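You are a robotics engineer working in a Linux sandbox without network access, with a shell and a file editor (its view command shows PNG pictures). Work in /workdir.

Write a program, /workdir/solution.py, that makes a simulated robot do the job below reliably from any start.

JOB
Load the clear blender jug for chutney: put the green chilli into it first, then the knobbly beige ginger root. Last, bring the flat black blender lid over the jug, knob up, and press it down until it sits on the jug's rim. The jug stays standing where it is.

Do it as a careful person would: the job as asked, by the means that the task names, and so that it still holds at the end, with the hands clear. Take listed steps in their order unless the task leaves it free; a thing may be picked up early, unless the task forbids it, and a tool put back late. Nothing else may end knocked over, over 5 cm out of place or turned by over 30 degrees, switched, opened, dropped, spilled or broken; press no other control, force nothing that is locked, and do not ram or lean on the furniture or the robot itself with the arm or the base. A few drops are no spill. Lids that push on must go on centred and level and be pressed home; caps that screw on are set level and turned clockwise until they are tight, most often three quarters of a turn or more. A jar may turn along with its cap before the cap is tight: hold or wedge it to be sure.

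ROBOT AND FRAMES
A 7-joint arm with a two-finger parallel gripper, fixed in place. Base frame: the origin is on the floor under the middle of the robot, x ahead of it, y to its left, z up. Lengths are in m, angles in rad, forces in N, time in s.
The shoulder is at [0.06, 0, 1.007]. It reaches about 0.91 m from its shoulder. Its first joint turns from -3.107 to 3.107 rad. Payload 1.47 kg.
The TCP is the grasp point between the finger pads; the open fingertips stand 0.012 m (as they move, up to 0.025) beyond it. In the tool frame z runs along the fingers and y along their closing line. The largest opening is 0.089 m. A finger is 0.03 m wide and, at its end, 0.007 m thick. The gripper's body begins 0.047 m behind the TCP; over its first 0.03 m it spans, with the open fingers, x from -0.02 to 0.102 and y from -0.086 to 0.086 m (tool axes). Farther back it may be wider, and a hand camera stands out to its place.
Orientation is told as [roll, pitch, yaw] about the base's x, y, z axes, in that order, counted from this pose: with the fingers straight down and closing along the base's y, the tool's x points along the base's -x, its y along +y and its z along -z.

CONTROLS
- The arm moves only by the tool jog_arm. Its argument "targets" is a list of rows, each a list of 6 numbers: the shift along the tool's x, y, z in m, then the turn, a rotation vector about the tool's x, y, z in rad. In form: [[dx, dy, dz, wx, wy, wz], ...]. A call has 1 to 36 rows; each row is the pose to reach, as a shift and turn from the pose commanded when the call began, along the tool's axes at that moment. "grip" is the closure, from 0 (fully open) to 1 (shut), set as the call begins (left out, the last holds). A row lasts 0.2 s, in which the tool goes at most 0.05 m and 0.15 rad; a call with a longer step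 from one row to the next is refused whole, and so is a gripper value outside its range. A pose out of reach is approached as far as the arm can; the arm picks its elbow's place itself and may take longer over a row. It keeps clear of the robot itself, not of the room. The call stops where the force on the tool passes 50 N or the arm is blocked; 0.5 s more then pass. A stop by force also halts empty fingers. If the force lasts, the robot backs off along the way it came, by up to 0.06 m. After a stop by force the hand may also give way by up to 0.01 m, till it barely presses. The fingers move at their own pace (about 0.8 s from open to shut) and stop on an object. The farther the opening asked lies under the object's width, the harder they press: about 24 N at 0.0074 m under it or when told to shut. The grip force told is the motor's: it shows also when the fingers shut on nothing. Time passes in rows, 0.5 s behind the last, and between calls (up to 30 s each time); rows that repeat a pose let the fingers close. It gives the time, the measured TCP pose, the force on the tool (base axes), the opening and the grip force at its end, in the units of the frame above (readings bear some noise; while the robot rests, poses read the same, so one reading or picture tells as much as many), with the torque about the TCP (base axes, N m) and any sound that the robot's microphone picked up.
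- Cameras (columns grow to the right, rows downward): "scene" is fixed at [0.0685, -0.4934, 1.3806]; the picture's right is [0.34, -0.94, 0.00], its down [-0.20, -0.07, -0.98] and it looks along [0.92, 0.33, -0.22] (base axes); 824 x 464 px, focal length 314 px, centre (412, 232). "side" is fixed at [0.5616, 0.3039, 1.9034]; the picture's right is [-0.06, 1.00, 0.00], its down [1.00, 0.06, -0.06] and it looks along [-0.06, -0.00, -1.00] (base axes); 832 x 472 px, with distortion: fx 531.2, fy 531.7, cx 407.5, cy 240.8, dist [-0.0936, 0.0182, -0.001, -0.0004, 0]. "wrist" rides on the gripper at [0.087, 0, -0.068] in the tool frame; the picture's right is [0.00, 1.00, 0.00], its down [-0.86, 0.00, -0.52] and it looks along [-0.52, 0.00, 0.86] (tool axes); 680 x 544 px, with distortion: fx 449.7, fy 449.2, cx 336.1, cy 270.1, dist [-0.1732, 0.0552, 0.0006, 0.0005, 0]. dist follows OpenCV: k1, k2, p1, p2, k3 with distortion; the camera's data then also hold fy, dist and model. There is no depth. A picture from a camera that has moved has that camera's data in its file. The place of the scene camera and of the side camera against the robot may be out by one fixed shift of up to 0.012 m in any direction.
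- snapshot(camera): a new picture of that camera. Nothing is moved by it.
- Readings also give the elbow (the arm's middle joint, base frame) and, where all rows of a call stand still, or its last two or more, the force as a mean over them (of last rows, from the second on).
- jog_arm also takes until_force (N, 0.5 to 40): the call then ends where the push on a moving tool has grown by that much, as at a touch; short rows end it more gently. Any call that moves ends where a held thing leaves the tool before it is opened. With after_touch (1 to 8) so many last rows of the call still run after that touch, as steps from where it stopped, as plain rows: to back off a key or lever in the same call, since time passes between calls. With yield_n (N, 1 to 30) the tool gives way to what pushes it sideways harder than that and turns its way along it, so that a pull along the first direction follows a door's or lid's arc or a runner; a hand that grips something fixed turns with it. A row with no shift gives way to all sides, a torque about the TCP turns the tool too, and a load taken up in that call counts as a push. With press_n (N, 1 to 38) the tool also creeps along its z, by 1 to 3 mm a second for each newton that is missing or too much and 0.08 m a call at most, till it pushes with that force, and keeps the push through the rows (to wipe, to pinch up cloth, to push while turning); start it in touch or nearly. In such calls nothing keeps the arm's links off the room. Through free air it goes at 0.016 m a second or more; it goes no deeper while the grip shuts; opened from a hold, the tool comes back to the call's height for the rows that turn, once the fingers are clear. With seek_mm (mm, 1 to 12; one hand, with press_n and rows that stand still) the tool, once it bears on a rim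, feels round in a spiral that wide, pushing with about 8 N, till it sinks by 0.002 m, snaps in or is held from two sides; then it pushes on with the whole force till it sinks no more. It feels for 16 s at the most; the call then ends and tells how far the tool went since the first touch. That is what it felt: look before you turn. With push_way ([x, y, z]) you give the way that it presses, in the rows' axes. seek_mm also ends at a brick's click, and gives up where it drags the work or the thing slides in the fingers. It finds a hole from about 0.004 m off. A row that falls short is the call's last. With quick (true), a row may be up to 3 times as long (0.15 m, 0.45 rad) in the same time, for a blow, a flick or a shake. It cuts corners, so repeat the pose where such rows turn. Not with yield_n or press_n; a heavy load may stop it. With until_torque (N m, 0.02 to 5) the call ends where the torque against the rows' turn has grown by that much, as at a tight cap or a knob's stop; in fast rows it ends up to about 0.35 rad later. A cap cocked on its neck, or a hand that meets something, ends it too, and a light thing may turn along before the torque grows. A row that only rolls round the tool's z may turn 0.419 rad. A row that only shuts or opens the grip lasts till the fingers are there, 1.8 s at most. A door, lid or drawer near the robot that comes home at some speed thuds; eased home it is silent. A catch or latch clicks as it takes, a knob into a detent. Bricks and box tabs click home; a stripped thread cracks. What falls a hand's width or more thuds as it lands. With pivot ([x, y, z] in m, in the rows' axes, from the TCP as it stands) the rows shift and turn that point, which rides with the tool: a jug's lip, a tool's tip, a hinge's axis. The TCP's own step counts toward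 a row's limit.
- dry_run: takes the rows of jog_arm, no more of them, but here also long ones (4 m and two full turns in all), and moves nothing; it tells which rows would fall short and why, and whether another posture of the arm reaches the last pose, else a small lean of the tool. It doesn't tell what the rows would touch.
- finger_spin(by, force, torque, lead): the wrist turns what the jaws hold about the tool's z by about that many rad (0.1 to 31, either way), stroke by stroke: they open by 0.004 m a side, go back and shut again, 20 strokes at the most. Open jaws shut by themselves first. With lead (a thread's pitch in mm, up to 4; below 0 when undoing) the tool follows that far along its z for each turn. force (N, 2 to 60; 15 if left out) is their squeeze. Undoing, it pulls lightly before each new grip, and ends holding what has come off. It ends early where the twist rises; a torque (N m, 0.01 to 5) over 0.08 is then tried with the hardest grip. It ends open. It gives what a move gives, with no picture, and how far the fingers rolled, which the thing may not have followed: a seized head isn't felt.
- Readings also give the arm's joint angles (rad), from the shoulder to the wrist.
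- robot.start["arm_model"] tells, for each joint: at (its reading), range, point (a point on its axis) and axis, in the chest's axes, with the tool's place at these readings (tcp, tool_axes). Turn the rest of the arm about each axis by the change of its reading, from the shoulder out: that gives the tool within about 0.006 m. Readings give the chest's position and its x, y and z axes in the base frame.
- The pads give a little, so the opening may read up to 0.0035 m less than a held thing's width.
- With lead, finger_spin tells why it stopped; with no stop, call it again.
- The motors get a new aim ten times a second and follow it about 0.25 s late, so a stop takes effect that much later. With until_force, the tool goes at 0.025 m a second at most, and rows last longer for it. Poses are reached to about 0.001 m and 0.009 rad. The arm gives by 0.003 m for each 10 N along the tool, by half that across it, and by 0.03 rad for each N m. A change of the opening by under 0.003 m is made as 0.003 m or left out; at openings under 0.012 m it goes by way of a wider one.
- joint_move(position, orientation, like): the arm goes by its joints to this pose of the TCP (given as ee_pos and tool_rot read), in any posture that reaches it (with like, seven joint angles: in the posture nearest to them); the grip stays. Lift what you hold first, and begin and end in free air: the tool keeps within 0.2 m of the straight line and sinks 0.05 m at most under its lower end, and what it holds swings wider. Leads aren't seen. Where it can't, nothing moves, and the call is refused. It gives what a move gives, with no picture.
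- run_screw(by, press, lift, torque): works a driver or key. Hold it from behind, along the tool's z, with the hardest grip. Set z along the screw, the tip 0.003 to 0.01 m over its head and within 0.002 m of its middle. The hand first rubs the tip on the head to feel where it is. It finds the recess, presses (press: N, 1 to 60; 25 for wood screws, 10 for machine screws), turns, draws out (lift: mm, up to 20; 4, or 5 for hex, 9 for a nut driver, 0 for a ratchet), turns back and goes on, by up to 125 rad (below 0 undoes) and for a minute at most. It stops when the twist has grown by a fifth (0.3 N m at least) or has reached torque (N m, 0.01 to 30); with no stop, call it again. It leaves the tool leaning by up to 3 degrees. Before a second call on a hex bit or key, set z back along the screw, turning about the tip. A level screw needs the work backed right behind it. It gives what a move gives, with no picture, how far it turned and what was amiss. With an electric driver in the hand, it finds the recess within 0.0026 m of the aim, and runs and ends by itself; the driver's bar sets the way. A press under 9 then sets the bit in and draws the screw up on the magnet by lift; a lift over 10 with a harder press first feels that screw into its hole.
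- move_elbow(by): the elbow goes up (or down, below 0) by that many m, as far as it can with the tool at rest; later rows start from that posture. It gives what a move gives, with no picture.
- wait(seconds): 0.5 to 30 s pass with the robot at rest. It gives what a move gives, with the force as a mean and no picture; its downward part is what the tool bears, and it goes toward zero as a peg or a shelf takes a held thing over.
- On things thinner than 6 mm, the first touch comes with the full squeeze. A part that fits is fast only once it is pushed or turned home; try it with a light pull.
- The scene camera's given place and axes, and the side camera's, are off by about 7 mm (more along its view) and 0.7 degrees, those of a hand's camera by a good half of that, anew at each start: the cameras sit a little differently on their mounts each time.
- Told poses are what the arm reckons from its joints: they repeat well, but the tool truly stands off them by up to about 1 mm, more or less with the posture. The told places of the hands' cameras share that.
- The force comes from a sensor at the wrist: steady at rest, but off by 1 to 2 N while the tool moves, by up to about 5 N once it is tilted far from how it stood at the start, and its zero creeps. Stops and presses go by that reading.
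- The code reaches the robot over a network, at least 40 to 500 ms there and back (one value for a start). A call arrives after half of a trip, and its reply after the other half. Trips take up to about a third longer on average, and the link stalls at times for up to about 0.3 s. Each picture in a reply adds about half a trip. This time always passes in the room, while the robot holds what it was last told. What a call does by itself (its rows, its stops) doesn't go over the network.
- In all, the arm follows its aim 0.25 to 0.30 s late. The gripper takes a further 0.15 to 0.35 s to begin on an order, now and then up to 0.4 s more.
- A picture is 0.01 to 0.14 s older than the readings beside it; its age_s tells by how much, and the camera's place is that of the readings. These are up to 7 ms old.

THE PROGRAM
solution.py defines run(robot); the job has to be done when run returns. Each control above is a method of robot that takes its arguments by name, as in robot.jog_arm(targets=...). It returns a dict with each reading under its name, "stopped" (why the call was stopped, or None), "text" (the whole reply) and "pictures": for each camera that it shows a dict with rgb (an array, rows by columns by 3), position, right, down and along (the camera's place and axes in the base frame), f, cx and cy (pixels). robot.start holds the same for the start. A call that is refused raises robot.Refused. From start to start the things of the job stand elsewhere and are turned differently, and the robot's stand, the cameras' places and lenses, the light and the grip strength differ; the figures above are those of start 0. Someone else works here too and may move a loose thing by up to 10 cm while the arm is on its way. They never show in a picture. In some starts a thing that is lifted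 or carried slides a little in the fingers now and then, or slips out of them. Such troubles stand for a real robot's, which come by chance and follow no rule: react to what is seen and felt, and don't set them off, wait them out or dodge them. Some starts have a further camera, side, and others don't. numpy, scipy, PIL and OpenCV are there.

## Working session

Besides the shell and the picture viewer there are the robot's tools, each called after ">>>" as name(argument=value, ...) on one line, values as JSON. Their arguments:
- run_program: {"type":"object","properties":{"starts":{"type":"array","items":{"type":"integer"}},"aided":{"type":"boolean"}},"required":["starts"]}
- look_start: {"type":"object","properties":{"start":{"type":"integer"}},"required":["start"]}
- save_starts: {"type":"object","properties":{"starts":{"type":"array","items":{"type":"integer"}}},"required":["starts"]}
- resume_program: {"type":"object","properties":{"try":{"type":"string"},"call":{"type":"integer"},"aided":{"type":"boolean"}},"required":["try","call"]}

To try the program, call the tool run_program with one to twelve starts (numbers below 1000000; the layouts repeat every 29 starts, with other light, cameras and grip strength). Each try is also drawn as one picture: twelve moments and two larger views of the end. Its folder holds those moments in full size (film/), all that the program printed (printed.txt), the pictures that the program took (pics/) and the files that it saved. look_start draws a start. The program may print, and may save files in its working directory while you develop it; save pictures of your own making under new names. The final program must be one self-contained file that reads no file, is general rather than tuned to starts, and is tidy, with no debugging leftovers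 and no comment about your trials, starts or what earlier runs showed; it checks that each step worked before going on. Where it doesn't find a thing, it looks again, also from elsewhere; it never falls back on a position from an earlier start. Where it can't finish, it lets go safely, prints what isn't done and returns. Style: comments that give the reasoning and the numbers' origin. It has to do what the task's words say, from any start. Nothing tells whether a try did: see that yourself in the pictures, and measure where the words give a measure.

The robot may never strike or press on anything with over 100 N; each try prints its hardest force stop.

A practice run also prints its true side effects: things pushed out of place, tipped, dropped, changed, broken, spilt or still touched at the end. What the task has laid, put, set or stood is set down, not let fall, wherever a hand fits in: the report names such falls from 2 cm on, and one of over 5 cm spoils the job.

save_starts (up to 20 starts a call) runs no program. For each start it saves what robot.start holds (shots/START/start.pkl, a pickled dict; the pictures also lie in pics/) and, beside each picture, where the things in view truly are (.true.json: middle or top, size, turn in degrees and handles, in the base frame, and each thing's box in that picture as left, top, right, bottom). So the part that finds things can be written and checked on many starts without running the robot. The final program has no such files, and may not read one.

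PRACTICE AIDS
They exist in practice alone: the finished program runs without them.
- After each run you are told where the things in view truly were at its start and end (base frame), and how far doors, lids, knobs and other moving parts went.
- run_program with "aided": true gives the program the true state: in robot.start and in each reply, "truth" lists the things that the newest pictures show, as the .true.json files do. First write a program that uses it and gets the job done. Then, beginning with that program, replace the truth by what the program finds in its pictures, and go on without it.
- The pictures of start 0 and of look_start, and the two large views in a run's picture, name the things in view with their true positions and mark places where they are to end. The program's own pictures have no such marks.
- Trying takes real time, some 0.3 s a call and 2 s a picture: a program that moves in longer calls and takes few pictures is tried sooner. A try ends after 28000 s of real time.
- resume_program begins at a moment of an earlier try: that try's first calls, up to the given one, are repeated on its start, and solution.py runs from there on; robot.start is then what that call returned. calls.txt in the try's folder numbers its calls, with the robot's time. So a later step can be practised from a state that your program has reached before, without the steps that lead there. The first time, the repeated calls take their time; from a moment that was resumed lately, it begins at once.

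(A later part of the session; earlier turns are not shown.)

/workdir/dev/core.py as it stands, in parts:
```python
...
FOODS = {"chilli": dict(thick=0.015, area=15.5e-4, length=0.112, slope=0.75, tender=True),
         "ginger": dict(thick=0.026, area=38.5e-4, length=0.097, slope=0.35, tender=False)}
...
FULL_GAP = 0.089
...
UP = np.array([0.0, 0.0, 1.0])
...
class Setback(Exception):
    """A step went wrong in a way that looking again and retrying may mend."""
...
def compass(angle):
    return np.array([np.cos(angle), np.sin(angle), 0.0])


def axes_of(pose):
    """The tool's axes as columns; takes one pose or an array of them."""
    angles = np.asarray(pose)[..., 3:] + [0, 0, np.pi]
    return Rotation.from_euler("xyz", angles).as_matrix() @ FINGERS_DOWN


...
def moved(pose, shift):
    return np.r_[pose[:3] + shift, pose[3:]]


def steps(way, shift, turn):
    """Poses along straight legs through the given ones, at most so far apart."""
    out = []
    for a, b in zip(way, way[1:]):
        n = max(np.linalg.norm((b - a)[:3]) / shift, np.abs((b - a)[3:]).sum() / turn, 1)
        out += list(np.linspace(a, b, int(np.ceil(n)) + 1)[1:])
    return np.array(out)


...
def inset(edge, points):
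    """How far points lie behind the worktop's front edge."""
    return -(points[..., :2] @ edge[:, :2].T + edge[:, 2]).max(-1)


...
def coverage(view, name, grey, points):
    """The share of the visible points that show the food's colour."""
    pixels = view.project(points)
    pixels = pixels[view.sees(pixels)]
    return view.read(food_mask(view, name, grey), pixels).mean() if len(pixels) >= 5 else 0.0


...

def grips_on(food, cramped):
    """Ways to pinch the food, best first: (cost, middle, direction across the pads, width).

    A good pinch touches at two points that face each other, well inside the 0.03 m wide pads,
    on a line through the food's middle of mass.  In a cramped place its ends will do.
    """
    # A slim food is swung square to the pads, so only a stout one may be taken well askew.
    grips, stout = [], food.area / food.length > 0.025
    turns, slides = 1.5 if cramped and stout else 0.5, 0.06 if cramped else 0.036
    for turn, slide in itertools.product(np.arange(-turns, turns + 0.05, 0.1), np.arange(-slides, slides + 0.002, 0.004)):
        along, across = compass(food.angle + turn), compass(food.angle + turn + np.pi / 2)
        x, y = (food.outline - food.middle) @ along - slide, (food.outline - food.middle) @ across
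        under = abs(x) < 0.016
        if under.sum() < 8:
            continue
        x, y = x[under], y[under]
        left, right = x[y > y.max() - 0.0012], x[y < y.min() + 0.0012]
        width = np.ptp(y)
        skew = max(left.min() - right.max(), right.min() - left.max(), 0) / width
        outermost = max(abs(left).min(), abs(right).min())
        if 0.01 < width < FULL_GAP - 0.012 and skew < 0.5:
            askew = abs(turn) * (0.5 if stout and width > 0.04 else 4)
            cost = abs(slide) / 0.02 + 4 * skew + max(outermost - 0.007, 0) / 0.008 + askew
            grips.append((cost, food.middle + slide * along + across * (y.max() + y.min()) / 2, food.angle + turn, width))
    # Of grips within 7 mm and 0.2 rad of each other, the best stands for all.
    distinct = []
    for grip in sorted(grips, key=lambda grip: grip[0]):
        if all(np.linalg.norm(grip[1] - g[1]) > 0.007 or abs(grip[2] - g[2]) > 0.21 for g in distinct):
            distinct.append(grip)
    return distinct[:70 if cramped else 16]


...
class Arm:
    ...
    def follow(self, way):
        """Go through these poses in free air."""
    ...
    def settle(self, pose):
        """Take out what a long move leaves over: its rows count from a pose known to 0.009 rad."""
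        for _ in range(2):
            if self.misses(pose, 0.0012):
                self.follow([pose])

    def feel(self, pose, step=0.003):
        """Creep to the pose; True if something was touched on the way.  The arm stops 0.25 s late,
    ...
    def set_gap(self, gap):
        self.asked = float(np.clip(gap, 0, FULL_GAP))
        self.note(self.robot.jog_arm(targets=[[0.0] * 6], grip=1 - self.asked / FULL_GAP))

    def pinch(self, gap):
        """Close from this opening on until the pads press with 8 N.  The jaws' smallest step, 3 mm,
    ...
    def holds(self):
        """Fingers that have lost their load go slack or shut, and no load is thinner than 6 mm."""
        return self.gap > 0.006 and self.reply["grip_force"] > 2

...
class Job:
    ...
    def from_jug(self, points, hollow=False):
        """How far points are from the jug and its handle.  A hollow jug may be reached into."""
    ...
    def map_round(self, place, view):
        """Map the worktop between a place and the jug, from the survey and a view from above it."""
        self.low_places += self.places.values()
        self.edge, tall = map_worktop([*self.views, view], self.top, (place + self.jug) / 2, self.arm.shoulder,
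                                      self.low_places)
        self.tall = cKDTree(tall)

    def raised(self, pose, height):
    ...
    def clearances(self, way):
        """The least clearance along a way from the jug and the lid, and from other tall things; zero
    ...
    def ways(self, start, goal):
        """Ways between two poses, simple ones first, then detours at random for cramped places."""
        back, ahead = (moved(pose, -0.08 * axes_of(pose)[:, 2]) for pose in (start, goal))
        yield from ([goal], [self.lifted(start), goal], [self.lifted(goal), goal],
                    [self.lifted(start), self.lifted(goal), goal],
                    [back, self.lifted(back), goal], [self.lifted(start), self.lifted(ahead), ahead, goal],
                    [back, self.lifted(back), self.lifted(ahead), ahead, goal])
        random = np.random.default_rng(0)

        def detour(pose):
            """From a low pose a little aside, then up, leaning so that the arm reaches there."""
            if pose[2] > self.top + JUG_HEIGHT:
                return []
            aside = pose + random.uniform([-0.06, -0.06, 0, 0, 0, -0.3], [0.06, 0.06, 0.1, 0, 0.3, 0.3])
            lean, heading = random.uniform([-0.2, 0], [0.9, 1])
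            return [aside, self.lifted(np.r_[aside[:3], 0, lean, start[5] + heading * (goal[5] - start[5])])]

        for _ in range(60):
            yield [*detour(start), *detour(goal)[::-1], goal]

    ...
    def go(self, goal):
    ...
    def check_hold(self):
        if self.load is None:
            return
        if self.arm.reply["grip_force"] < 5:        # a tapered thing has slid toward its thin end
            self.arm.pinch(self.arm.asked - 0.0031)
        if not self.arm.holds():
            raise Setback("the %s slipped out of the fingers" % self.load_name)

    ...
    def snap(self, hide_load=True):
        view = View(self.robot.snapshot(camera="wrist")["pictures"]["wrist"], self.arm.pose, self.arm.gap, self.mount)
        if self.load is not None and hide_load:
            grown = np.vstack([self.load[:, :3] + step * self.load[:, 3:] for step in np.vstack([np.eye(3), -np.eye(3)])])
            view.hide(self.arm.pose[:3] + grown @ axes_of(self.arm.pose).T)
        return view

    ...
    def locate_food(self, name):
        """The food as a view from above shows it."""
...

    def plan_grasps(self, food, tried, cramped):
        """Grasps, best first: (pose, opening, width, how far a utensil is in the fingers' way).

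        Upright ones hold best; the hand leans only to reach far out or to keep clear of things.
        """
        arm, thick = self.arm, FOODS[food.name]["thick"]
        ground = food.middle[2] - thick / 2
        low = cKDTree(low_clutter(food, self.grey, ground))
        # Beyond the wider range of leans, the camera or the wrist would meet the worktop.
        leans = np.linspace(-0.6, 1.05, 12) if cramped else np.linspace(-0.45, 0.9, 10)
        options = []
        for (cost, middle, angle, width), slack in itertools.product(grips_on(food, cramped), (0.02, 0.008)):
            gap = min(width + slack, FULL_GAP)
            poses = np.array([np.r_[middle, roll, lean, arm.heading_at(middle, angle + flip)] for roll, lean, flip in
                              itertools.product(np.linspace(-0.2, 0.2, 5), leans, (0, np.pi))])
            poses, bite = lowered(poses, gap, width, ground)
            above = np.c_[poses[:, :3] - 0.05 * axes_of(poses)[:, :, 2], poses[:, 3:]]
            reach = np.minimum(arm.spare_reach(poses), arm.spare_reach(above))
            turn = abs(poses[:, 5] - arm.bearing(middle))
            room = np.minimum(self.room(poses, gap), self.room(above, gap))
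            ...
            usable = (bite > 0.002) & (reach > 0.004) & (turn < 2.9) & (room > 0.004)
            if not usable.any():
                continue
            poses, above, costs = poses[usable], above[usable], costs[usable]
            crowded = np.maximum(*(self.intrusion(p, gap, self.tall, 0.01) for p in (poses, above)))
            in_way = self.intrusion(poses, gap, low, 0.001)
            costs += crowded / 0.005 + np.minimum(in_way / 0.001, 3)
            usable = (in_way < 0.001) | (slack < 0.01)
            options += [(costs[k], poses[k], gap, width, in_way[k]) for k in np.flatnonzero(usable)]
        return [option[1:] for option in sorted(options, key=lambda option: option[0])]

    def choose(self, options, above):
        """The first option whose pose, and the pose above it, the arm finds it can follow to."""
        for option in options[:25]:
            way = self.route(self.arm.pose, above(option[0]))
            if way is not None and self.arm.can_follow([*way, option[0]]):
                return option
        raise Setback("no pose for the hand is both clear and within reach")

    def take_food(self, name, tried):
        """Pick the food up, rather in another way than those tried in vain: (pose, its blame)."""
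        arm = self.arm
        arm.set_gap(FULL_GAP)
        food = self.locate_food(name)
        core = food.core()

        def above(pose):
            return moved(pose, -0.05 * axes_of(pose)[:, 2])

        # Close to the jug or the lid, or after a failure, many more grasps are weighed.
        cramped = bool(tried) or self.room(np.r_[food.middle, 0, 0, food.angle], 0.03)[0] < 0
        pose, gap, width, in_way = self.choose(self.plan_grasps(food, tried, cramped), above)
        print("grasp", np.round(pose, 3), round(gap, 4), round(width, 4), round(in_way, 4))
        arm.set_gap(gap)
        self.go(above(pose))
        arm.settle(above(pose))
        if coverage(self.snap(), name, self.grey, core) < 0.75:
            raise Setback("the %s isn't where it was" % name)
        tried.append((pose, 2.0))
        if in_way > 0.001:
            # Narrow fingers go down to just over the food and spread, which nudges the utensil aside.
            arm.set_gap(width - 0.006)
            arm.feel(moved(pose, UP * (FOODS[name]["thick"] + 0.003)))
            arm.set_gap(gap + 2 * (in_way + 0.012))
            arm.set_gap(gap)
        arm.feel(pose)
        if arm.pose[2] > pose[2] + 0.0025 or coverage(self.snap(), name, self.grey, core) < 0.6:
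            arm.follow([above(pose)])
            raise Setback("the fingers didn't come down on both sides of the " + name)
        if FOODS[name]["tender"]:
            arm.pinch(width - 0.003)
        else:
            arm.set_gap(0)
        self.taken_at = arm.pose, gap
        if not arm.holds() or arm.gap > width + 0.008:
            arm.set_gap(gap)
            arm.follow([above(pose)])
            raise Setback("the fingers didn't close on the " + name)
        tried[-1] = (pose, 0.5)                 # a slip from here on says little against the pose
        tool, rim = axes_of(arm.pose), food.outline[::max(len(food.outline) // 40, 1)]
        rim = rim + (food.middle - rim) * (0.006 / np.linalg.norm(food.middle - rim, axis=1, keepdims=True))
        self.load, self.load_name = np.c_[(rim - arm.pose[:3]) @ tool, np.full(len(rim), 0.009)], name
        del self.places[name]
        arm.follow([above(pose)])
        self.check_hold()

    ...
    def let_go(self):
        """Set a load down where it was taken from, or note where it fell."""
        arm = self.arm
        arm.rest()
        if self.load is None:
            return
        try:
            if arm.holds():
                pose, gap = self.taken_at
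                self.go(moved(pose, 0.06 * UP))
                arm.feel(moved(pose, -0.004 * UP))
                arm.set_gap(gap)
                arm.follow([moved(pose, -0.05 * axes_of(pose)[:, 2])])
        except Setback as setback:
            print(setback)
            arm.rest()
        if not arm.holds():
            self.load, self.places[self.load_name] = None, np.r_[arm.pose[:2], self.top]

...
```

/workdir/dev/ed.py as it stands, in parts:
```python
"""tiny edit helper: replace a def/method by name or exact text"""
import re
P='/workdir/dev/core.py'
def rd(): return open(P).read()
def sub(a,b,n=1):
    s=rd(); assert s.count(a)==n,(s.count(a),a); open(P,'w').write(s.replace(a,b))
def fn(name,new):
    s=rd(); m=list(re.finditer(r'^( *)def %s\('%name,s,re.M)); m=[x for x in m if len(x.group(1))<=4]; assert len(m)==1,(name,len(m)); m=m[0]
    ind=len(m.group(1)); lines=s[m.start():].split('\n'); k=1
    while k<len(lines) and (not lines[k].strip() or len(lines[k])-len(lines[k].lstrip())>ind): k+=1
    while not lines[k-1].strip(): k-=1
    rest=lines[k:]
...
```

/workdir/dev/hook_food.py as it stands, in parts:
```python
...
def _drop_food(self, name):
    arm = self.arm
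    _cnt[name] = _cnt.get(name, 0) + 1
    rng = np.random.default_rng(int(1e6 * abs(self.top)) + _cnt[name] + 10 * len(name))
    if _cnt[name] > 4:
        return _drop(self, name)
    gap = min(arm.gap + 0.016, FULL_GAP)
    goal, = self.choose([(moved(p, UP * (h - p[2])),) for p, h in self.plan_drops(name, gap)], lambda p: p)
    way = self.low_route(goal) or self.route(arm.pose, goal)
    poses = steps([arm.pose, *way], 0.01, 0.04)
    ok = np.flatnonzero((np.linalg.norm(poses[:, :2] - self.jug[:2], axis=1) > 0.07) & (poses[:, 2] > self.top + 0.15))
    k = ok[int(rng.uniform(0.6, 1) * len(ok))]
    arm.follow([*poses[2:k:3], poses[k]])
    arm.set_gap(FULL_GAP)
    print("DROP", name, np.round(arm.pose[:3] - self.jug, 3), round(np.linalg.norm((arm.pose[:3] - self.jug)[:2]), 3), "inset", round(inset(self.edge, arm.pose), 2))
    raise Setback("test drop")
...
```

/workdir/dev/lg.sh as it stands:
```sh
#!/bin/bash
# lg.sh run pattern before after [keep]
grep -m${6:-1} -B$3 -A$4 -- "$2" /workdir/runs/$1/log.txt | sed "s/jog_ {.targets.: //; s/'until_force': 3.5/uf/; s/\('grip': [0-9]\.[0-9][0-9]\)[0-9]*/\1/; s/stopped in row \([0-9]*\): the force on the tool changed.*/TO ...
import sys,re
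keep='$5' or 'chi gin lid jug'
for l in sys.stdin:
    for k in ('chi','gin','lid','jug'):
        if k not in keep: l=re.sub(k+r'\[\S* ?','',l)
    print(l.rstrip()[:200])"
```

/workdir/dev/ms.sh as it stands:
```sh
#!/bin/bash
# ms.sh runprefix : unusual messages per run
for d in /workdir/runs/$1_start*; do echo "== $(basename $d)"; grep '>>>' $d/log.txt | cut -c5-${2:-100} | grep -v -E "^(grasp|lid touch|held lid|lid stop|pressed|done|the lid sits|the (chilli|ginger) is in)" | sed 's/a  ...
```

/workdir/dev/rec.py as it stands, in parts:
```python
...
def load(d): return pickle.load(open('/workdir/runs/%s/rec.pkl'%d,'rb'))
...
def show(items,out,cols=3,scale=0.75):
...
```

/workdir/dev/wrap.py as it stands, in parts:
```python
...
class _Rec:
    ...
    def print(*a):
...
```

```bash
cd /workdir && grep -h -E "^>>> grasp" runs/026_start16/log.txt | head -8; bash dev/lg.sh 026_start16 "didn't close" 12 0 "chi" 1| cut -c1-150;  grep -h -E "^>>> grasp" runs/026_start21/log.txt | sed -n 5,9p; bash dev/lg.sh 026_start21 "didn't close" 12 0 "chi" 1| cut -c1-150; bash dev/lg.sh 026_start14 "jug may have" 14 0 "gin jug" 1| cut -c1-190; grep -E "^>>> grasp" runs/026_start14/log.txt | tail -2
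```

```text
>>> grasp [ 0.426  0.215  0.827  0.     0.    -0.001] 0.0414 0.0214 0.0
>>> grasp [ 0.489  0.236  0.833 -0.1    0.45  -0.061] 0.0311 0.0111 0.0
>>> grasp [0.597 0.224 0.833 0.2   0.75  2.681] 0.0442 0.0242 0.0
>>> grasp [0.588 0.23  0.83  0.    0.75  2.476] 0.0406 0.0206 0.0
>>> grasp [ 0.574  0.222  0.834 -0.2   -0.45  -1.05 ] 0.0438 0.0238 0.0
>>> grasp [ 0.571  0.222  0.832 -0.1   -0.45  -1.098] 0.0426 0.0226 0.0
>>> grasp [ 0.565  0.206  0.831 -0.1   -0.15  -1.22 ] 0.0308 0.0108 0.0
>>> grasp [0.557 0.203 0.832 0.1   0.75  1.836] 0.0338 0.0138 0.0
>>> PLAN [0.548 0.236 0.808] ([0.544, 0.238, 0.807], 82) 0.09
49 dry_ {'targets': 6} every row is in reach
>>> grasp [ 0.489  0.236  0.833 -0.1    0.45  -0.061] 0.0311 0.0111 0.0
50 1,'grip': 0.65} 86.2 [0.4938,0.1952,1.0999] [-0.005,0.485,-2.721] F[-0.4,0.3,0.2] gap 0.0316 q[0.0,-0.4,0.3,2.2,0.2,0.8,-0.2]
51 13} 89.6 [0.4666,0.2316,0.8776] [-0.094,0.449,3.086] F[-0.1,0.2,0.1] gap 0.0316 q[-0.5,-0.1,1.1,2.6,-0.3,0.2,0.9]
52 snap   chi[0.544,0.238,0.807]/0.0/82
53 17,uf} 93.8 [0.4891,0.2361,0.8329] [-0.094,0.449,3.079] F[-0.1,0.3,0.2] gap 0.0316 q[-0.5,0.3,1.0,2.4,-1.2,0.4,1.6]
54 snap   chi[0.544,0.238,0.807]/0.0/82
55 1,'grip': 0.90} 95.3 [0.4889,0.2359,0.8328] [-0.1,0.455,3.077] F[-0.3,0.3,0.1] gap 0.0072 q[-0.5,0.3,1.0,2.4,-1.2,0.3,1.6]
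56 1,'grip': 0.94} 96.8 [0.4889,0.2359,0.8328] [-0.1,0.455,3.077] F[-0.2,0.3,0.3] gap 0.0043 q[-0.5,0.3,1.0,2.4,-1.2,0.3,1.6]
57 1,'grip': 0.65} 98.3 [0.4889,0.2359,0.8328] [-0.1,0.455,3.077] F[-0.3,0.3,0.2] gap 0.0304 q[-0.5,0.3,1.0,2.4,-1.2,0.3,1.6]
58 3} 99.8 [0.4667,0.2319,0.8775] [-0.101,0.442,3.079] F[-0.2,0.4,0.0] gap 0.0304 q[-0.6,-0.1,1.1,2.6,-0.2,0.2,0.8]
>>> the fingers didn't close on the chilli
>>> grasp [ 0.527  0.396  0.834 -0.2   -0.3    0.105] 0.0303 0.0103 0.0
>>> grasp [ 0.53   0.392  0.833 -0.1   -0.6   -0.324] 0.0308 0.0108 0.0
>>> grasp [ 0.525  0.397  0.834 -0.2   -0.3    0.16 ] 0.0306 0.0106 0.0
>>> grasp [ 0.402  0.382  0.831  0.    -0.6    3.314] 0.0325 0.0125 0.0
>>> grasp [0.526 0.4   0.834 0.2   0.3   3.409] 0.0305 0.0105 0.0
>>> PLAN [0.475 0.396 0.808] ([0.465, 0.398, 0.809], 136) 0.07
138 dry_ {'targets': 11} every row is in reach
>>> grasp [ 0.527  0.396  0.834 -0.2   -0.3    0.105] 0.0303 0.0103 0.0
139 1,'grip': 0.66} 227.7 [0.463,0.3558,1.0998] [-0.002,0.48,-2.415] F[-0.1,0.0,-0.8] gap 0.03 q[0.7,-0.2,0.0,2.0,0.0,0.8,-0.0]
140 24} 233.5 [0.5416,0.3878,0.8806] [-0.204,-0.298,-3.041] F[0.0,-0.1,1.3] gap 0.03 q[0.6,0.7,-0.0,1.2,0.3,1.4,0.4]
141 snap   chi[0.465,0.398,0.809]/-179.0/136
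142 17,uf} 237.8 [0.5266,0.3967,0.8336] [-0.196,-0.298,-3.033] F[0.7,-0.1,1.5] gap 0.03 q[0.6,0.8,-0.0,1.3,0.3,1.2,0.4]
143 snap   chi[0.465,0.398,0.809]/-179.0/136
144 1,'grip': 0.91} 239.6 [0.527,0.3965,0.834] [-0.196,-0.297,-3.035] F[0.5,-0.2,1.6] gap 0.0064 q[0.6,0.8,-0.0,1.3,0.3,1.2,0.4]
145 1,'grip': 0.95} 240.9 [0.527,0.3965,0.834] [-0.196,-0.297,-3.035] F[0.6,-0.3,1.6] gap 0.0 q[0.6,0.8,-0.0,1.3,0.3,1.2,0.4]
146 1,'grip': 0.66} 242.1 [0.527,0.3965,0.834] [-0.196,-0.297,-3.035] F[0.5,-0.2,1.5] gap 0.03 q[0.6,0.8,-0.0,1.3,0.3,1.2,0.4]
147 3} 243.5 [0.5418,0.3879,0.8807] [-0.197,-0.302,-3.035] F[0.6,-0.2,1.6] gap 0.03 q[0.6,0.7,-0.0,1.2,0.3,1.4,0.4]
>>> the fingers didn't close on the chilli
291 snap   jug[0.466,0.475,0.903]/138.0/0 gin[0.403,0.499,0.814]/115.0/0
>>> PLAN [0.401 0.504 0.813] ([0.403, 0.499, 0.814], 0) 0.094
292 dry_ {'targets': 13} every row is in reach
>>> grasp [ 0.361  0.506  0.827  0.    -0.6    3.229] 0.08 0.06 0.0
293 1,'grip': 0.10} 504.2 [0.2151,0.4879,1.0907] [0.007,0.734,-2.157] F[0.2,0.0,0.3] gap 0.0796 q[1.1,-0.3,0.2,2.3,-0.3,0.5,0.6]
294 30} 510.9 [0.3325,0.5039,0.8687] [0.0,-0.597,0.082] F[0.3,0.1,0.1] gap 0.0796 q[1.4,0.3,-0.2,2.0,-0.8,0.7,-1.4]
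295 snap   jug[0.466,0.475,0.903]/138.0/0 gin[0.403,0.499,0.814]/115.0/0
296 17,uf} 515.1 [0.3604,0.5057,0.8269] [0.001,-0.597,0.091] F[0.1,0.1,0.3] gap 0.0796 q[1.4,0.5,-0.3,2.0,-0.8,0.6,-1.4]
297 snap   jug[0.466,0.475,0.903]/138.0/0 gin[0.403,0.499,0.814]/115.0/0
298 1,'grip': 1.0} 518.0 [0.3583,0.5074,0.8297] [0.0,-0.599,0.096] F[-0.2,0.5,1.0] gap 0.0216 q[1.4,0.5,-0.3,2.0,-0.8,0.6,-1.4] stopped in row 1: the held thing left the tool; the commanded 
299 3} 519.2 [0.3326,0.5037,0.868] [0.002,-0.597,0.087] F[0.4,0.3,-0.3] gap 0.0208 q[1.4,0.3,-0.2,2.0,-0.8,0.7,-1.4]
300 dry_ {'targets': 17} every row is in reach
301 34} 528.0 [0.5016,0.4618,1.0999] [0.0,0.353,-2.314] F[0.0,0.1,-0.4] gap 0.0208 q[1.1,0.3,-0.4,1.4,0.1,1.1,-0.1]
302 snap   jug[0.48,0.471,0.903]/139.0/0 gin[0.479,0.459,1.045]/-19.0/55
>>> the jug may have been moved
>>> grasp [ 0.371  0.544  0.829  0.    -0.6    2.329] 0.0664 0.0464 0.0
>>> grasp [ 0.361  0.506  0.827  0.    -0.6    3.229] 0.08 0.06 0.0
```

```bash
cd /workdir/dev && python3 -c "
from rec import *
a=load('026_start16'); b=load('026_start21'); c=load('026_start14')
show([(a,48),(a,54),(c,297),(b,137),(b,143),(c,302)],'a.png',3,0.7)"
```

```text
(no output)
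```

View /workdir/v/a.png

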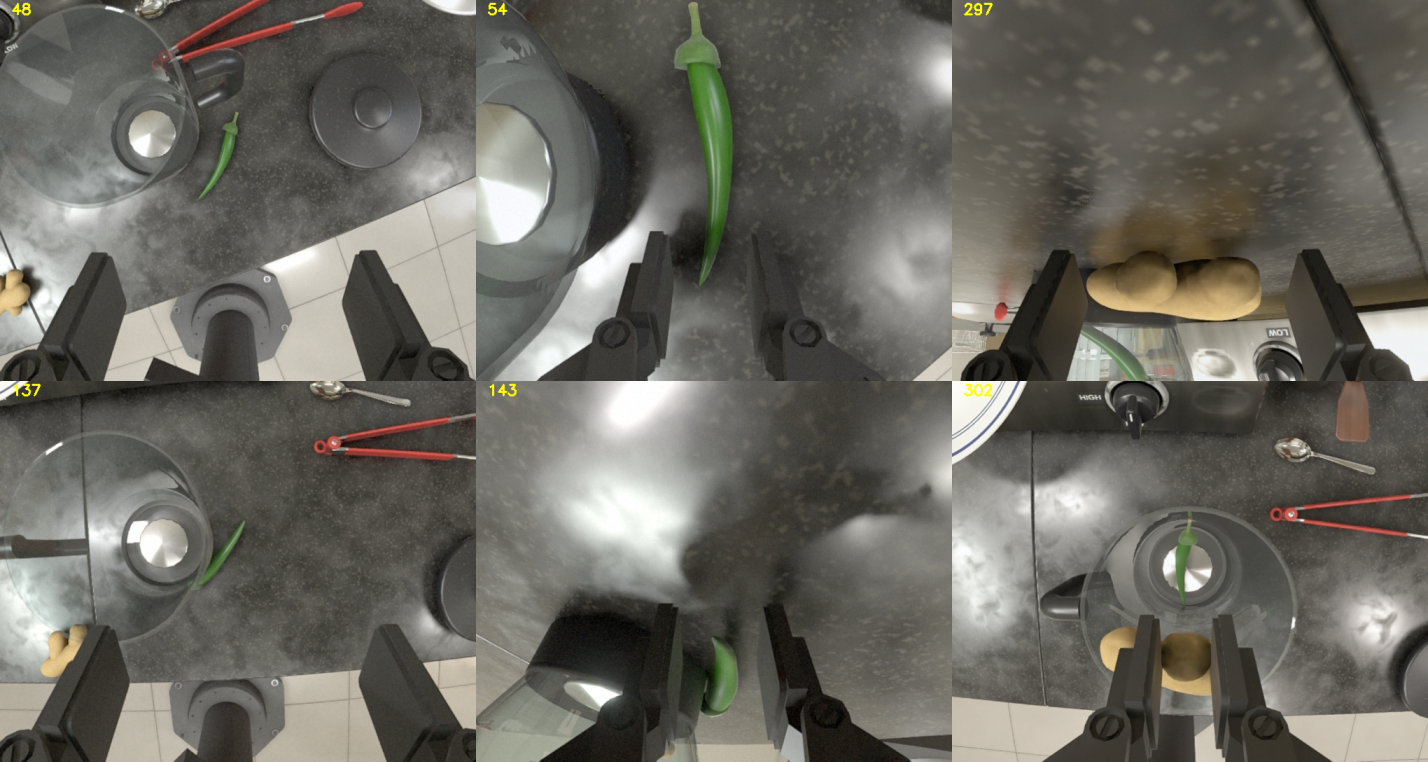

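```bash
cd /workdir/dev && cat > p9.py <<'E'
from ed import *
sub("""        under = abs(x) < 0.016
        if under.sum() < 8:
            continue
        x, y = x[under], y[under]
""","""        under, waist = abs(x) < 0.016, y[abs(x) < 0.003]
        if len(waist) < 4:
            continue
        x, y = x[under], y[under]
""")
sub("if 0.01 < width < FULL_GAP - 0.012 and skew < 0.5:","if np.ptp(waist) > 0.007 and width < FULL_GAP - 0.012 and skew < 0.5:")
sub("""            cost = abs(slide) / 0.02 + 4 * skew + max(outermost - 0.007, 0) / 0.008 + askew
""","""            thin = max(0.014 - np.ptp(waist), 0) / 0.002
            cost = abs(slide) / 0.02 + 4 * skew + max(outermost - 0.007, 0) / 0.008 + askew + thin
""")
sub("""        self.tall = cKDTree(tall)
""","""        self.tall = cKDTree(tall[self.from_jug(tall) > 0.03])     # the jug is known better
""")
sub("""            options += [(costs[k], poses[k], gap, width, in_way[k]) for k in np.flatnonzero(usable)]""",
"""            off_middle = np.linalg.norm(middle - food.middle)
            options += [(costs[k], poses[k], gap, width, off_middle, in_way[k]) for k in np.flatnonzero(usable)]""")
sub('''"""Grasps, best first: (pose, opening, width, how far a utensil is in the fingers' way).
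''','''"""Grasps, best first: (pose, opening, width, distance from the food's middle, how far a
        utensil is in the fingers' way).
''')
fn("take_food",'''
    def take_food(self, name, tried):
        """Pick the food up, rather in another way than those tried in vain: (pose, its blame)."""
        arm = self.arm
        arm.set_gap(FULL_GAP)
        food = self.locate_food(name)
        core = food.core()
        # Within 0.15 m of the jug's or the lid's middle, an upright hand may not fit beside them.
        away = min(((food.middle - p) * [1, 1, 0] for p in (self.jug, self.places.get("lid", self.jug))), key=np.linalg.norm)
        cramped = np.linalg.norm(away) < 0.15
        grasps = self.plan_grasps(food, tried, cramped or bool(tried))
        pose, gap, width, off_middle, in_way = self.choose(grasps, backed)
        print("grasp", np.round(pose, 3), round(gap, 4), round(width, 4), round(off_middle, 3), round(in_way, 4))
        arm.set_gap(gap)
        self.go(backed(pose))
        arm.settle(backed(pose))
        if coverage(self.snap(), name, self.grey, core) < 0.75:
            raise Setback("the %s isn't where it was" % name)
        tried.append((pose, 2.0))
        if in_way > 0.001:
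            # Narrow fingers go down to just over the food and spread, which nudges the utensil aside.
            arm.set_gap(width - 0.006)
            arm.feel(moved(pose, UP * (FOODS[name]["thick"] + 0.003)))
            arm.set_gap(gap + 2 * (in_way + 0.012))
            arm.set_gap(gap)
        arm.feel(pose)
        if arm.pose[2] > pose[2] + 0.0025 or coverage(self.snap(), name, self.grey, core) < 0.6:
            arm.follow([backed(pose)])
            raise Setback("the fingers didn't come down on both sides of the " + name)
        if FOODS[name]["tender"]:
            arm.pinch(width - 0.003)
        else:
            arm.set_gap(0)
        # The pads give by up to 3.5 mm; a much narrower gap means that the food has swung round.
        firm = arm.holds() and -0.012 < arm.gap - width < 0.008
        if not firm or (cramped and off_middle > 0.025):
            if cramped:
                self.draw_clear(away / np.linalg.norm(away))
            arm.set_gap(gap)
            arm.follow([backed(arm.pose)])
            raise Setback("the fingers had no good hold on the " + name)
        self.taken_at = arm.pose, gap
        tried[-1] = (pose, 0.5)                 # a slip from here on says little against the pose
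        tool, rim = axes_of(arm.pose), food.outline[::max(len(food.outline) // 40, 1)]
        rim = rim + (food.middle - rim) * (0.006 / np.linalg.norm(food.middle - rim, axis=1, keepdims=True))
        self.load, self.load_name = np.c_[(rim - arm.pose[:3]) @ tool, np.full(len(rim), 0.009)], name
        del self.places[name]
        arm.follow([backed(pose)])
        self.check_hold()

    def draw_clear(self, away):
        """Draw what lies between the fingers 0.05 m into the open, where it can be taken by its
        middle.  The way leans toward the closing line, along which even a loose food is pushed."""
        arm = self.arm
        across = compass(arm.pose[5] + np.pi / 2)
        way = away + across * (across @ away)
        for turn in (0, 0.5, -0.5, 1, -1):
            goal = moved(arm.pose, 0.05 * compass(np.arctan2(way[1], way[0]) + turn) + 0.001 * UP)
            if inset(self.edge, goal) > 0.05 and self.clearances([arm.pose, goal, backed(goal)])[0] > 0.004:
                arm.feel(goal, step=0.005)
                return
''')
sub('''def steps(way''','''def backed(pose, by=0.05):
    """The pose drawn back along the fingers."""
    return moved(pose, -by * axes_of(pose)[:, 2])


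def steps(way''')
sub("back, ahead = (moved(pose, -0.08 * axes_of(pose)[:, 2]) for pose in (start, goal))","back, ahead = backed(start, 0.08), backed(goal, 0.08)")
sub("arm.follow([moved(pose, -0.05 * axes_of(pose)[:, 2])])","arm.follow([backed(pose)])")
sub("def plan_grasps(self, food, tried, cramped):","def plan_grasps(self, food, tried, widely):")
sub("np.linspace(-0.6, 1.05, 12) if cramped","np.linspace(-0.6, 1.05, 12) if widely")
sub("grips_on(food, cramped), (0.02","grips_on(food, widely), (0.02")
sub("def grips_on(food, cramped):","def grips_on(food, widely):")
sub("In a cramped place its ends will do.","Sought widely, its ends count too.")
sub("turns, slides = 1.5 if cramped and stout else 0.5, 0.06 if cramped else 0.036","turns, slides = 1.5 if widely and stout else 0.5, 0.06 if widely else 0.036")
sub("70 if cramped else 16","70 if widely else 16")
E
python3 p9.py; cd ..; sed -i 's/rng.uniform(0.6, 1)/rng.uniform(0.7, 1)/' dev/hook_food.py; cat dev/core.py dev/hook_food.py dev/wrap.py > solution.py
```

```text
(no output)
```

>>> run_program(starts=[14,16,21], aided=true)

```text
start 14: the program ran to its end; ended at 524 s after 306 calls; force stops 0; side effects: none; picture: runs/027_start14/film.png
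truly, at the start (base frame, m): chilli middle [0.544, 0.245, 0.81], turned -13.0 degrees; blender jug middle [0.467, 0.476, 0.903], turned 144.0 degrees; ginger root middle [0.169, 0.521, 0.814], turned -45.0 degrees; blender lid middle [0.67, 0.074, 0.819], turned 41.0 degrees
truly, at the end (base frame, m): chilli middle [0.506, 0.467, 0.853], turned 77.0 degrees; blender jug middle [0.467, 0.476, 0.903], turned 144.0 degrees; ginger root middle [0.495, 0.45, 0.852], turned -144.0 degrees; blender lid middle [0.67, 0.074, 0.819], turned 41.0 degrees; right burner knob middle [0.574, 0.611, 0.881], turned to 0.0 degrees (shut 0.0, open 170.0); oil spoon middle [0.718, 0.435, 0.807], turned 127.0 degrees; iron turner middle [0.754, 0.67, 0.968], turned -100.0 degrees; dinner plate middle [0.475, 0.797, 0.922], turned -45.0 degrees; tongs middle [0.735, 0.347, 0.815], turned -42.0 degrees; iron dosa pan middle [0.713, 0.743, 0.954], turned -56.0 degrees; wooden spatula middle [0.799, 0.525, 0.869], turned -133.0 degrees
truly, parts that move: right burner knob turns from 0 (shut) to 170 (open) degrees: 0 at the start, 0 to 0 on the way, 0 at the end; right pot cupboard door turns from 0 (shut) to 108 (open) degrees: 0 at the start, 0 to 0 on the way, 0 at the end; middle burner knob turns from 0 (shut) to 170 (open) degrees: 0 at the start, 0 to 0 on the way, 0 at the end; left burner knob turns from 0 (shut) to 170 (open) degrees: 0 at the start, 0 to 0 on the way, 0 at the end; left pot cupboard door turns from 0 (shut) to 108 (open) degrees: 0 at the start, 0 to 0 on the way, 0 at the end
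done: the chilli and the ginger are in the jug and its lid is on

start 16: the program ran to its end; ended at 422 s after 240 calls; force stops 0; side effects: none; picture: runs/027_start16/film.png
truly, at the start (base frame, m): chilli middle [0.424, 0.215, 0.81], turned 0.0 degrees; blender jug middle [0.555, 0.308, 0.903], turned -45.0 degrees; ginger root middle [0.241, 0.448, 0.814], turned -35.0 degrees; blender lid middle [0.673, 0.092, 0.819], turned -60.0 degrees
truly, at the end (base frame, m): chilli middle [0.743, 0.131, 0.81], turned -76.0 degrees; blender jug middle [0.555, 0.308, 0.903], turned -45.0 degrees; ginger root middle [0.241, 0.448, 0.814], turned -35.0 degrees; blender lid middle [0.673, 0.092, 0.819], turned -59.0 degrees; tongs middle [0.747, 0.313, 0.815], turned -27.0 degrees; paprika jar middle [0.944, 0.315, 1.045], turned -135.0 degrees; oil spoon middle [0.718, 0.364, 0.807], turned 127.0 degrees; cinnamon jar middle [0.94, 0.311, 0.923], turned -135.0 degrees; lid middle [0.873, 0.43, 0.94], turned -27.0 degrees; wooden spatula middle [0.8, 0.454, 0.869], turned -133.0 degrees; oil jar middle [0.873, 0.43, 0.874], turned -27.0 degrees; black pepper jar middle [1.008, 0.378, 1.045], turned -135.0 degrees; steel oil bowl middle [0.781, 0.475, 0.831], turned -45.0 degrees; turmeric jar middle [0.997, 0.368, 0.923], turned -135.0 degrees; spice rack middle [1.005, 0.379, 0.951], turned -45.0 degrees; steel pan lid middle [0.976, 0.057, 0.832], turned -45.0 degrees
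truly, parts that move: right burner knob turns from 0 (shut) to 170 (open) degrees: 0 at the start, 0 to 0 on the way, 0 at the end; middle burner knob turns from 0 (shut) to 170 (open) degrees: 0 at the start, 0 to 0 on the way, 0 at the end; right pot cupboard door turns from 0 (shut) to 108 (open) degrees: 0 at the start, 0 to 0 on the way, 0 at the end; left pot cupboard door turns from 0 (shut) to 108 (open) degrees: 0 at the start, 0 to 0 on the way, 0 at the end; spice rack drawer slides from 0 (shut) to 70 (open) mm: 0 at the start, 0 to 0 on the way, 0 at the end
stopped, because the chilli couldn't be put into the jug; not done: put the chilli into the jug, put the ginger into the jug, press the lid onto the jug

start 21: the program ran to its end; ended at 890 s after 451 calls; force stops 0; side effects: none; picture: runs/027_start21/film.png
truly, at the start (base frame, m): chilli middle [0.418, 0.294, 0.81], turned -86.0 degrees; blender jug middle [0.424, 0.475, 0.903], turned 134.0 degrees; ginger root middle [0.238, 0.467, 0.814], turned -18.0 degrees; blender lid middle [0.679, 0.102, 0.819], turned -86.0 degrees
truly, at the end (base frame, m): chilli middle [0.446, 0.465, 0.851], turned -144.0 degrees; blender jug middle [0.424, 0.475, 0.903], turned 134.0 degrees; ginger root middle [0.355, 0.558, 0.814], turned -86.0 degrees; blender lid middle [0.679, 0.102, 0.819], turned -86.0 degrees; middle burner knob middle [0.446, 0.739, 0.881], turned to 0.0 degrees (shut 0.0, open 170.0); dinner plate middle [0.51, 0.762, 0.922], turned -45.0 degrees; right burner knob middle [0.61, 0.575, 0.881], turned to 0.0 degrees (shut 0.0, open 170.0); left burner knob middle [0.286, 0.899, 0.881], turned to 0.0 degrees (shut 0.0, open 170.0)
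truly, parts that move: right burner knob turns from 0 (shut) to 170 (open) degrees: 0 at the start, 0 to 0 on the way, 0 at the end; middle burner knob turns from 0 (shut) to 170 (open) degrees: 0 at the start, 0 to 0 on the way, 0 at the end; left pot cupboard door turns from 0 (shut) to 108 (open) degrees: 0 at the start, 0 to 0 on the way, 0 at the end; right pot cupboard door turns from 0 (shut) to 108 (open) degrees: 0 at the start, 0 to 0 on the way, 0 at the end; left burner knob turns from 0 (shut) to 170 (open) degrees: 0 at the start, 0 to 0 on the way, 0 at the end
stopped, because the ginger couldn't be put into the jug; not done: put the ginger into the jug, press the lid onto the jug
```

```bash
cd /workdir && bash dev/ms.sh 027 110 50 | grep -v -E "test drop|^DROP"
```

```text
== 027_start14
PLAN [0.544 0.246 0.808] ([0.544, 0.245, 0.81], 0) 0.225
row 3: the held thing left the tool
PLAN [0.548 0.249 0.808] ([0.545, 0.247, 0.806], 73) 0.223
PLAN [0.58  0.409 0.808] ([0.579, 0.405, 0.806], 83) 0.109
no pose for the hand is both clear and within reach
PLAN [0.581 0.408 0.808] ([0.58, 0.404, 0.806], 83) 0.11
no pose for the hand is both clear and within reach
PLAN [0.582 0.408 0.808] ([0.581, 0.404, 0.806], 83) 0.11
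PLAN [0.556 0.392 0.808] ([0.553, 0.391, 0.808], 130) 0.1
PLAN [0.169 0.518 0.813] ([0.169, 0.521, 0.814], 0) 0.321
PLAN [0.387 0.393 0.813] ([0.385, 0.39, 0.811], 171) 0.121
PLAN [0.339 0.447 0.813] ([0.338, 0.442, 0.811], 171) 0.148
PLAN [0.335 0.608 0.813] ([0.333, 0.605, 0.811], 171) 0.209
PLAN [0.333 0.635 0.813] ([0.332, 0.632, 0.811], 171) 0.23
== 027_start16
PLAN [0.426 0.215 0.808] ([0.424, 0.215, 0.81], 0) 0.156
PLAN [0.603 0.172 0.808] ([0.603, 0.17, 0.807], 60) 0.167
PLAN [0.574 0.222 0.808] ([0.576, 0.227, 0.807], 82) 0.109
PLAN [0.718 0.178 0.808] ([0.718, 0.179, 0.809], 161) 0.232
the fingers had no good hold on the chilli
PLAN [0.737 0.227 0.808] ([0.736, 0.228, 0.809], 161) 0.223
PLAN [0.747 0.132 0.808] ([0.745, 0.132, 0.809], 136) 0.285
the chilli isn't where it was
PLAN [0.747 0.132 0.808] ([0.745, 0.132, 0.809], 136) 0.285
the fingers didn't come down on both sides of the chilli
PLAN [0.747 0.132 0.808] ([0.745, 0.132, 0.809], 136) 0.285
the fingers had no good hold on the chilli
PLAN [0.744 0.132 0.808] ([0.743, 0.13, 0.81], 153) 0.282
the fingers had no good hold on the chilli
PLAN [0.744 0.132 0.808] ([0.743, 0.131, 0.81], 167) 0.282
the fingers had no good hold on the chilli
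PLAN [0.744 0.132 0.808] ([0.743, 0.131, 0.81], 166) 0.282
the fingers didn't come down on both sides of the chilli
PLAN [0.744 0.132 0.808] ([0.743, 0.131, 0.81], 166) 0.283
the chilli isn't where it was
PLAN [0.744 0.132 0.808] ([0.743, 0.131, 0.81], 166) 0.283
the chilli isn't where it was
PLAN [0.744 0.133 0.808] ([0.743, 0.131, 0.81], 166) 0.282
the chilli isn't where it was
stopped, because the chilli couldn't be put into the jug; not done: put the chilli into the jug, put the g
== 027_start21
PLAN [0.418 0.292 0.808] ([0.418, 0.294, 0.81], 0) 0.167
PLAN [0.606 0.379 0.808] ([0.602, 0.377, 0.807], 82) 0.182
PLAN [0.547 0.397 0.808] ([0.547, 0.398, 0.809], 136) 0.122
the fingers had no good hold on the chilli
PLAN [0.544 0.4   0.808] ([0.545, 0.401, 0.809], 136) 0.118
PLAN [0.535 0.428 0.808] ([0.534, 0.427, 0.809], 161) 0.098
row 2: the held thing left the tool
PLAN [0.531 0.421 0.808] ([0.535, 0.419, 0.807], 82) 0.097
the fingers had no good hold on the chilli
PLAN [0.531 0.417 0.808] ([0.535, 0.415, 0.807], 82) 0.099
PLAN [0.525 0.429 0.808] ([0.527, 0.431, 0.809], 136) 0.088
PLAN [0.242 0.466 0.814] ([0.238, 0.467, 0.814], 0) 0.199
row 3: the held thing left the tool
PLAN [0.239 0.454 0.814] ([0.236, 0.456, 0.814], 0) 0.202
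PLAN [0.303 0.55  0.814] ([0.299, 0.551, 0.811], 171) 0.166
PLAN [0.349 0.54  0.814] ([0.348, 0.542, 0.814], 0) 0.123
the fingers had no good hold on the ginger
PLAN [0.362 0.546 0.814] ([0.361, 0.545, 0.814], 0) 0.118
the fingers had no good hold on the ginger
PLAN [0.374 0.522 0.814] ([0.373, 0.525, 0.814], 0) 0.093
the fingers had no good hold on the ginger
PLAN [0.346 0.558 0.814] ([0.341, 0.562, 0.814], 0) 0.139
the fingers had no good hold on the ginger
PLAN [0.351 0.565 0.814] ([0.345, 0.568, 0.814], 0) 0.14
row 9: the held thing left the tool
PLAN [0.375 0.65  0.814] ([0.372, 0.654, 0.814], 0) 0.204
row 3: the held thing left the tool
PLAN [0.368 0.652 0.814] ([0.365, 0.655, 0.814], 0) 0.207
PLAN [0.248 0.552 0.814] ([0.244, 0.551, 0.811], 171) 0.215
row 24: the held thing left the tool
PLAN [0.334 0.544 0.814] ([0.334, 0.548, 0.814], 0) 0.137
row 3: the held thing left the tool
PLAN [0.341 0.546 0.814] ([0.34, 0.55, 0.814], 0) 0.134
the fingers had no good hold on the ginger
PLAN [0.343 0.541 0.814] ([0.34, 0.546, 0.814], 0) 0.129
the fingers had no good hold on the ginger
```

```bash
cd /workdir; grep -E "^>>> (grasp|the |DROP|no pose)" runs/027_start16/log.txt | cut -c5-110 | tail -26; echo; grep -E "^>>> (grasp|the |DROP|no pose|a move)" runs/027_start21/log.txt | cut -c5-90 | tail -42
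```

```text
grasp [0.603 0.173 0.829 0.    0.15  0.66 ] 0.0256 0.0176 0.004 0.0
DROP chilli [ 0.024 -0.079  0.28 ] 0.082 inset 0.18
grasp [ 0.572  0.221  0.831  0.    -0.45  -1.654] 0.0372 0.0172 0.002 0.0
DROP chilli [ 0.049 -0.154  0.314] 0.162 inset 0.14
grasp [ 0.755  0.168  0.83   0.     0.3   -0.272] 0.027 0.019 0.04 0.0051
the fingers had no good hold on the chilli
grasp [ 0.722  0.232  0.827  0.     0.    -0.407] 0.0369 0.0169 0.016 0.0
DROP chilli [ 0.128 -0.085  0.284] 0.154 inset 0.25
grasp [ 0.733  0.185  0.829  0.    -0.15   1.81 ] 0.0188 0.0108 0.052 0.0
the chilli isn't where it was
grasp [ 0.736  0.177  0.829  0.    -0.15   1.811] 0.0201 0.0121 0.044 0.0
the fingers didn't come down on both sides of the chilli
grasp [ 0.733  0.185  0.829  0.     0.15  -1.331] 0.0189 0.0109 0.052 0.0
the fingers had no good hold on the chilli
grasp [ 0.73   0.182  0.829  0.     0.15  -1.292] 0.0192 0.0112 0.048 0.0
the fingers had no good hold on the chilli
grasp [ 0.73   0.183  0.829  0.    -0.15  -1.296] 0.018 0.01 0.056 0.0
the fingers had no good hold on the chilli
grasp [0.732 0.179 0.829 0.    0.15  1.839] 0.0179 0.0099 0.052 0.0
the fingers didn't come down on both sides of the chilli
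grasp [ 0.73   0.185  0.829  0.    -0.15   1.839] 0.0181 0.0101 0.052 0.0
the chilli isn't where it was
grasp [ 0.732  0.177  0.829  0.    -0.15   1.837] 0.0198 0.0118 0.044 0.0
the chilli isn't where it was
grasp [ 0.73   0.186  0.829  0.    -0.15   1.843] 0.018 0.01 0.052 0.0
the chilli isn't where it was

grasp [0.605 0.376 0.831 0.    0.45  0.702] 0.0371 0.0171 0.002 0.0
DROP chilli [ 0.085 -0.059  0.281] 0.104 inset 0.21
grasp [ 0.55   0.393  0.831 -0.1   -0.15   0.034] 0.0389 0.0189 0.001 0.0
the fingers had no good hold on the chilli
grasp [ 0.527  0.396  0.833 -0.1   -0.45  -0.053] 0.0397 0.0197 0.02 0.0
DROP chilli [ 0.049 -0.07   0.282] 0.085 inset 0.18
grasp [ 0.533  0.427  0.832 -0.1   -0.3    0.136] 0.0398 0.0198 0.004 0.0
a move was stopped: stopped in row 2: the held thing left the tool; the commanded pose
grasp [ 0.542  0.42   0.834 -0.2   -0.3    0.164] 0.0357 0.0157 0.008 0.0
the fingers had no good hold on the chilli
grasp [ 0.534  0.417  0.832 -0.1   -0.3    0.163] 0.0369 0.0169 0.002 0.0
DROP chilli [ 0.067 -0.054  0.29 ] 0.086 inset 0.2
grasp [ 0.549  0.434  0.83  -0.2    0.     0.433] 0.0232 0.0152 0.024 0.0
the chilli is in the jug
grasp [ 0.242  0.467  0.821  0.     0.    -0.162] 0.0885 0.0685 0.001 0.0
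a move was stopped: stopped in row 3: the held thing left the tool; the commanded pose
grasp [0.24  0.455 0.821 0.    0.    2.847] 0.0881 0.0681 0.001 0.0
DROP ginger [-0.063  0.037  0.258] 0.072 inset 0.17
grasp [ 0.3    0.55   0.824  0.    -0.15   2.097] 0.0862 0.0662 0.002 0.0
DROP ginger [-0.101  0.063  0.28 ] 0.119 inset 0.16
grasp [ 0.325  0.539  0.828  0.    -0.6    3.075] 0.078 0.058 0.02 0.0
the fingers had no good hold on the ginger
grasp [ 0.338  0.563  0.829  0.1   -0.6    2.221] 0.089 0.0718 0.025 0.0
the fingers had no good hold on the ginger
grasp [ 0.34   0.555  0.833  0.1   -0.6    2.302] 0.051 0.031 0.04 0.0
the fingers had no good hold on the ginger
grasp [ 0.311  0.57   0.828  0.    -0.3    2.745] 0.0744 0.0544 0.032 0.0
the fingers had no good hold on the ginger
grasp [ 0.339  0.57   0.829  0.1    0.3   -0.113] 0.0866 0.0666 0.008 0.0
a move was stopped: stopped in row 9: the held thing left the tool; the commanded pose
grasp [ 0.368  0.649  0.826  0.     0.6   -0.109] 0.0872 0.0672 0.005 0.0
a move was stopped: stopped in row 3: the held thing left the tool; the commanded pose
grasp [ 0.368  0.649  0.825  0.    -0.3    3.049] 0.0883 0.0683 0.005 0.0
DROP ginger [-0.07   0.043  0.278] 0.082 inset 0.17
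grasp [0.248 0.551 0.821 0.    0.    2.91 ] 0.0871 0.0671 0.001 0.0
a move was stopped: stopped in row 24: the held thing left the tool; the commanded pos
grasp [ 0.328  0.555  0.828 -0.1    0.3   -1.166] 0.0884 0.0684 0.008 0.0
a move was stopped: stopped in row 3: the held thing left the tool; the commanded pose
grasp [ 0.324  0.588  0.832  0.1   -0.3    1.872] 0.0493 0.0293 0.04 0.0
the fingers had no good hold on the ginger
grasp [ 0.335  0.545  0.833 -0.2    0.45  -1.065] 0.0869 0.0669 0.001 0.0
the fingers had no good hold on the ginger
```

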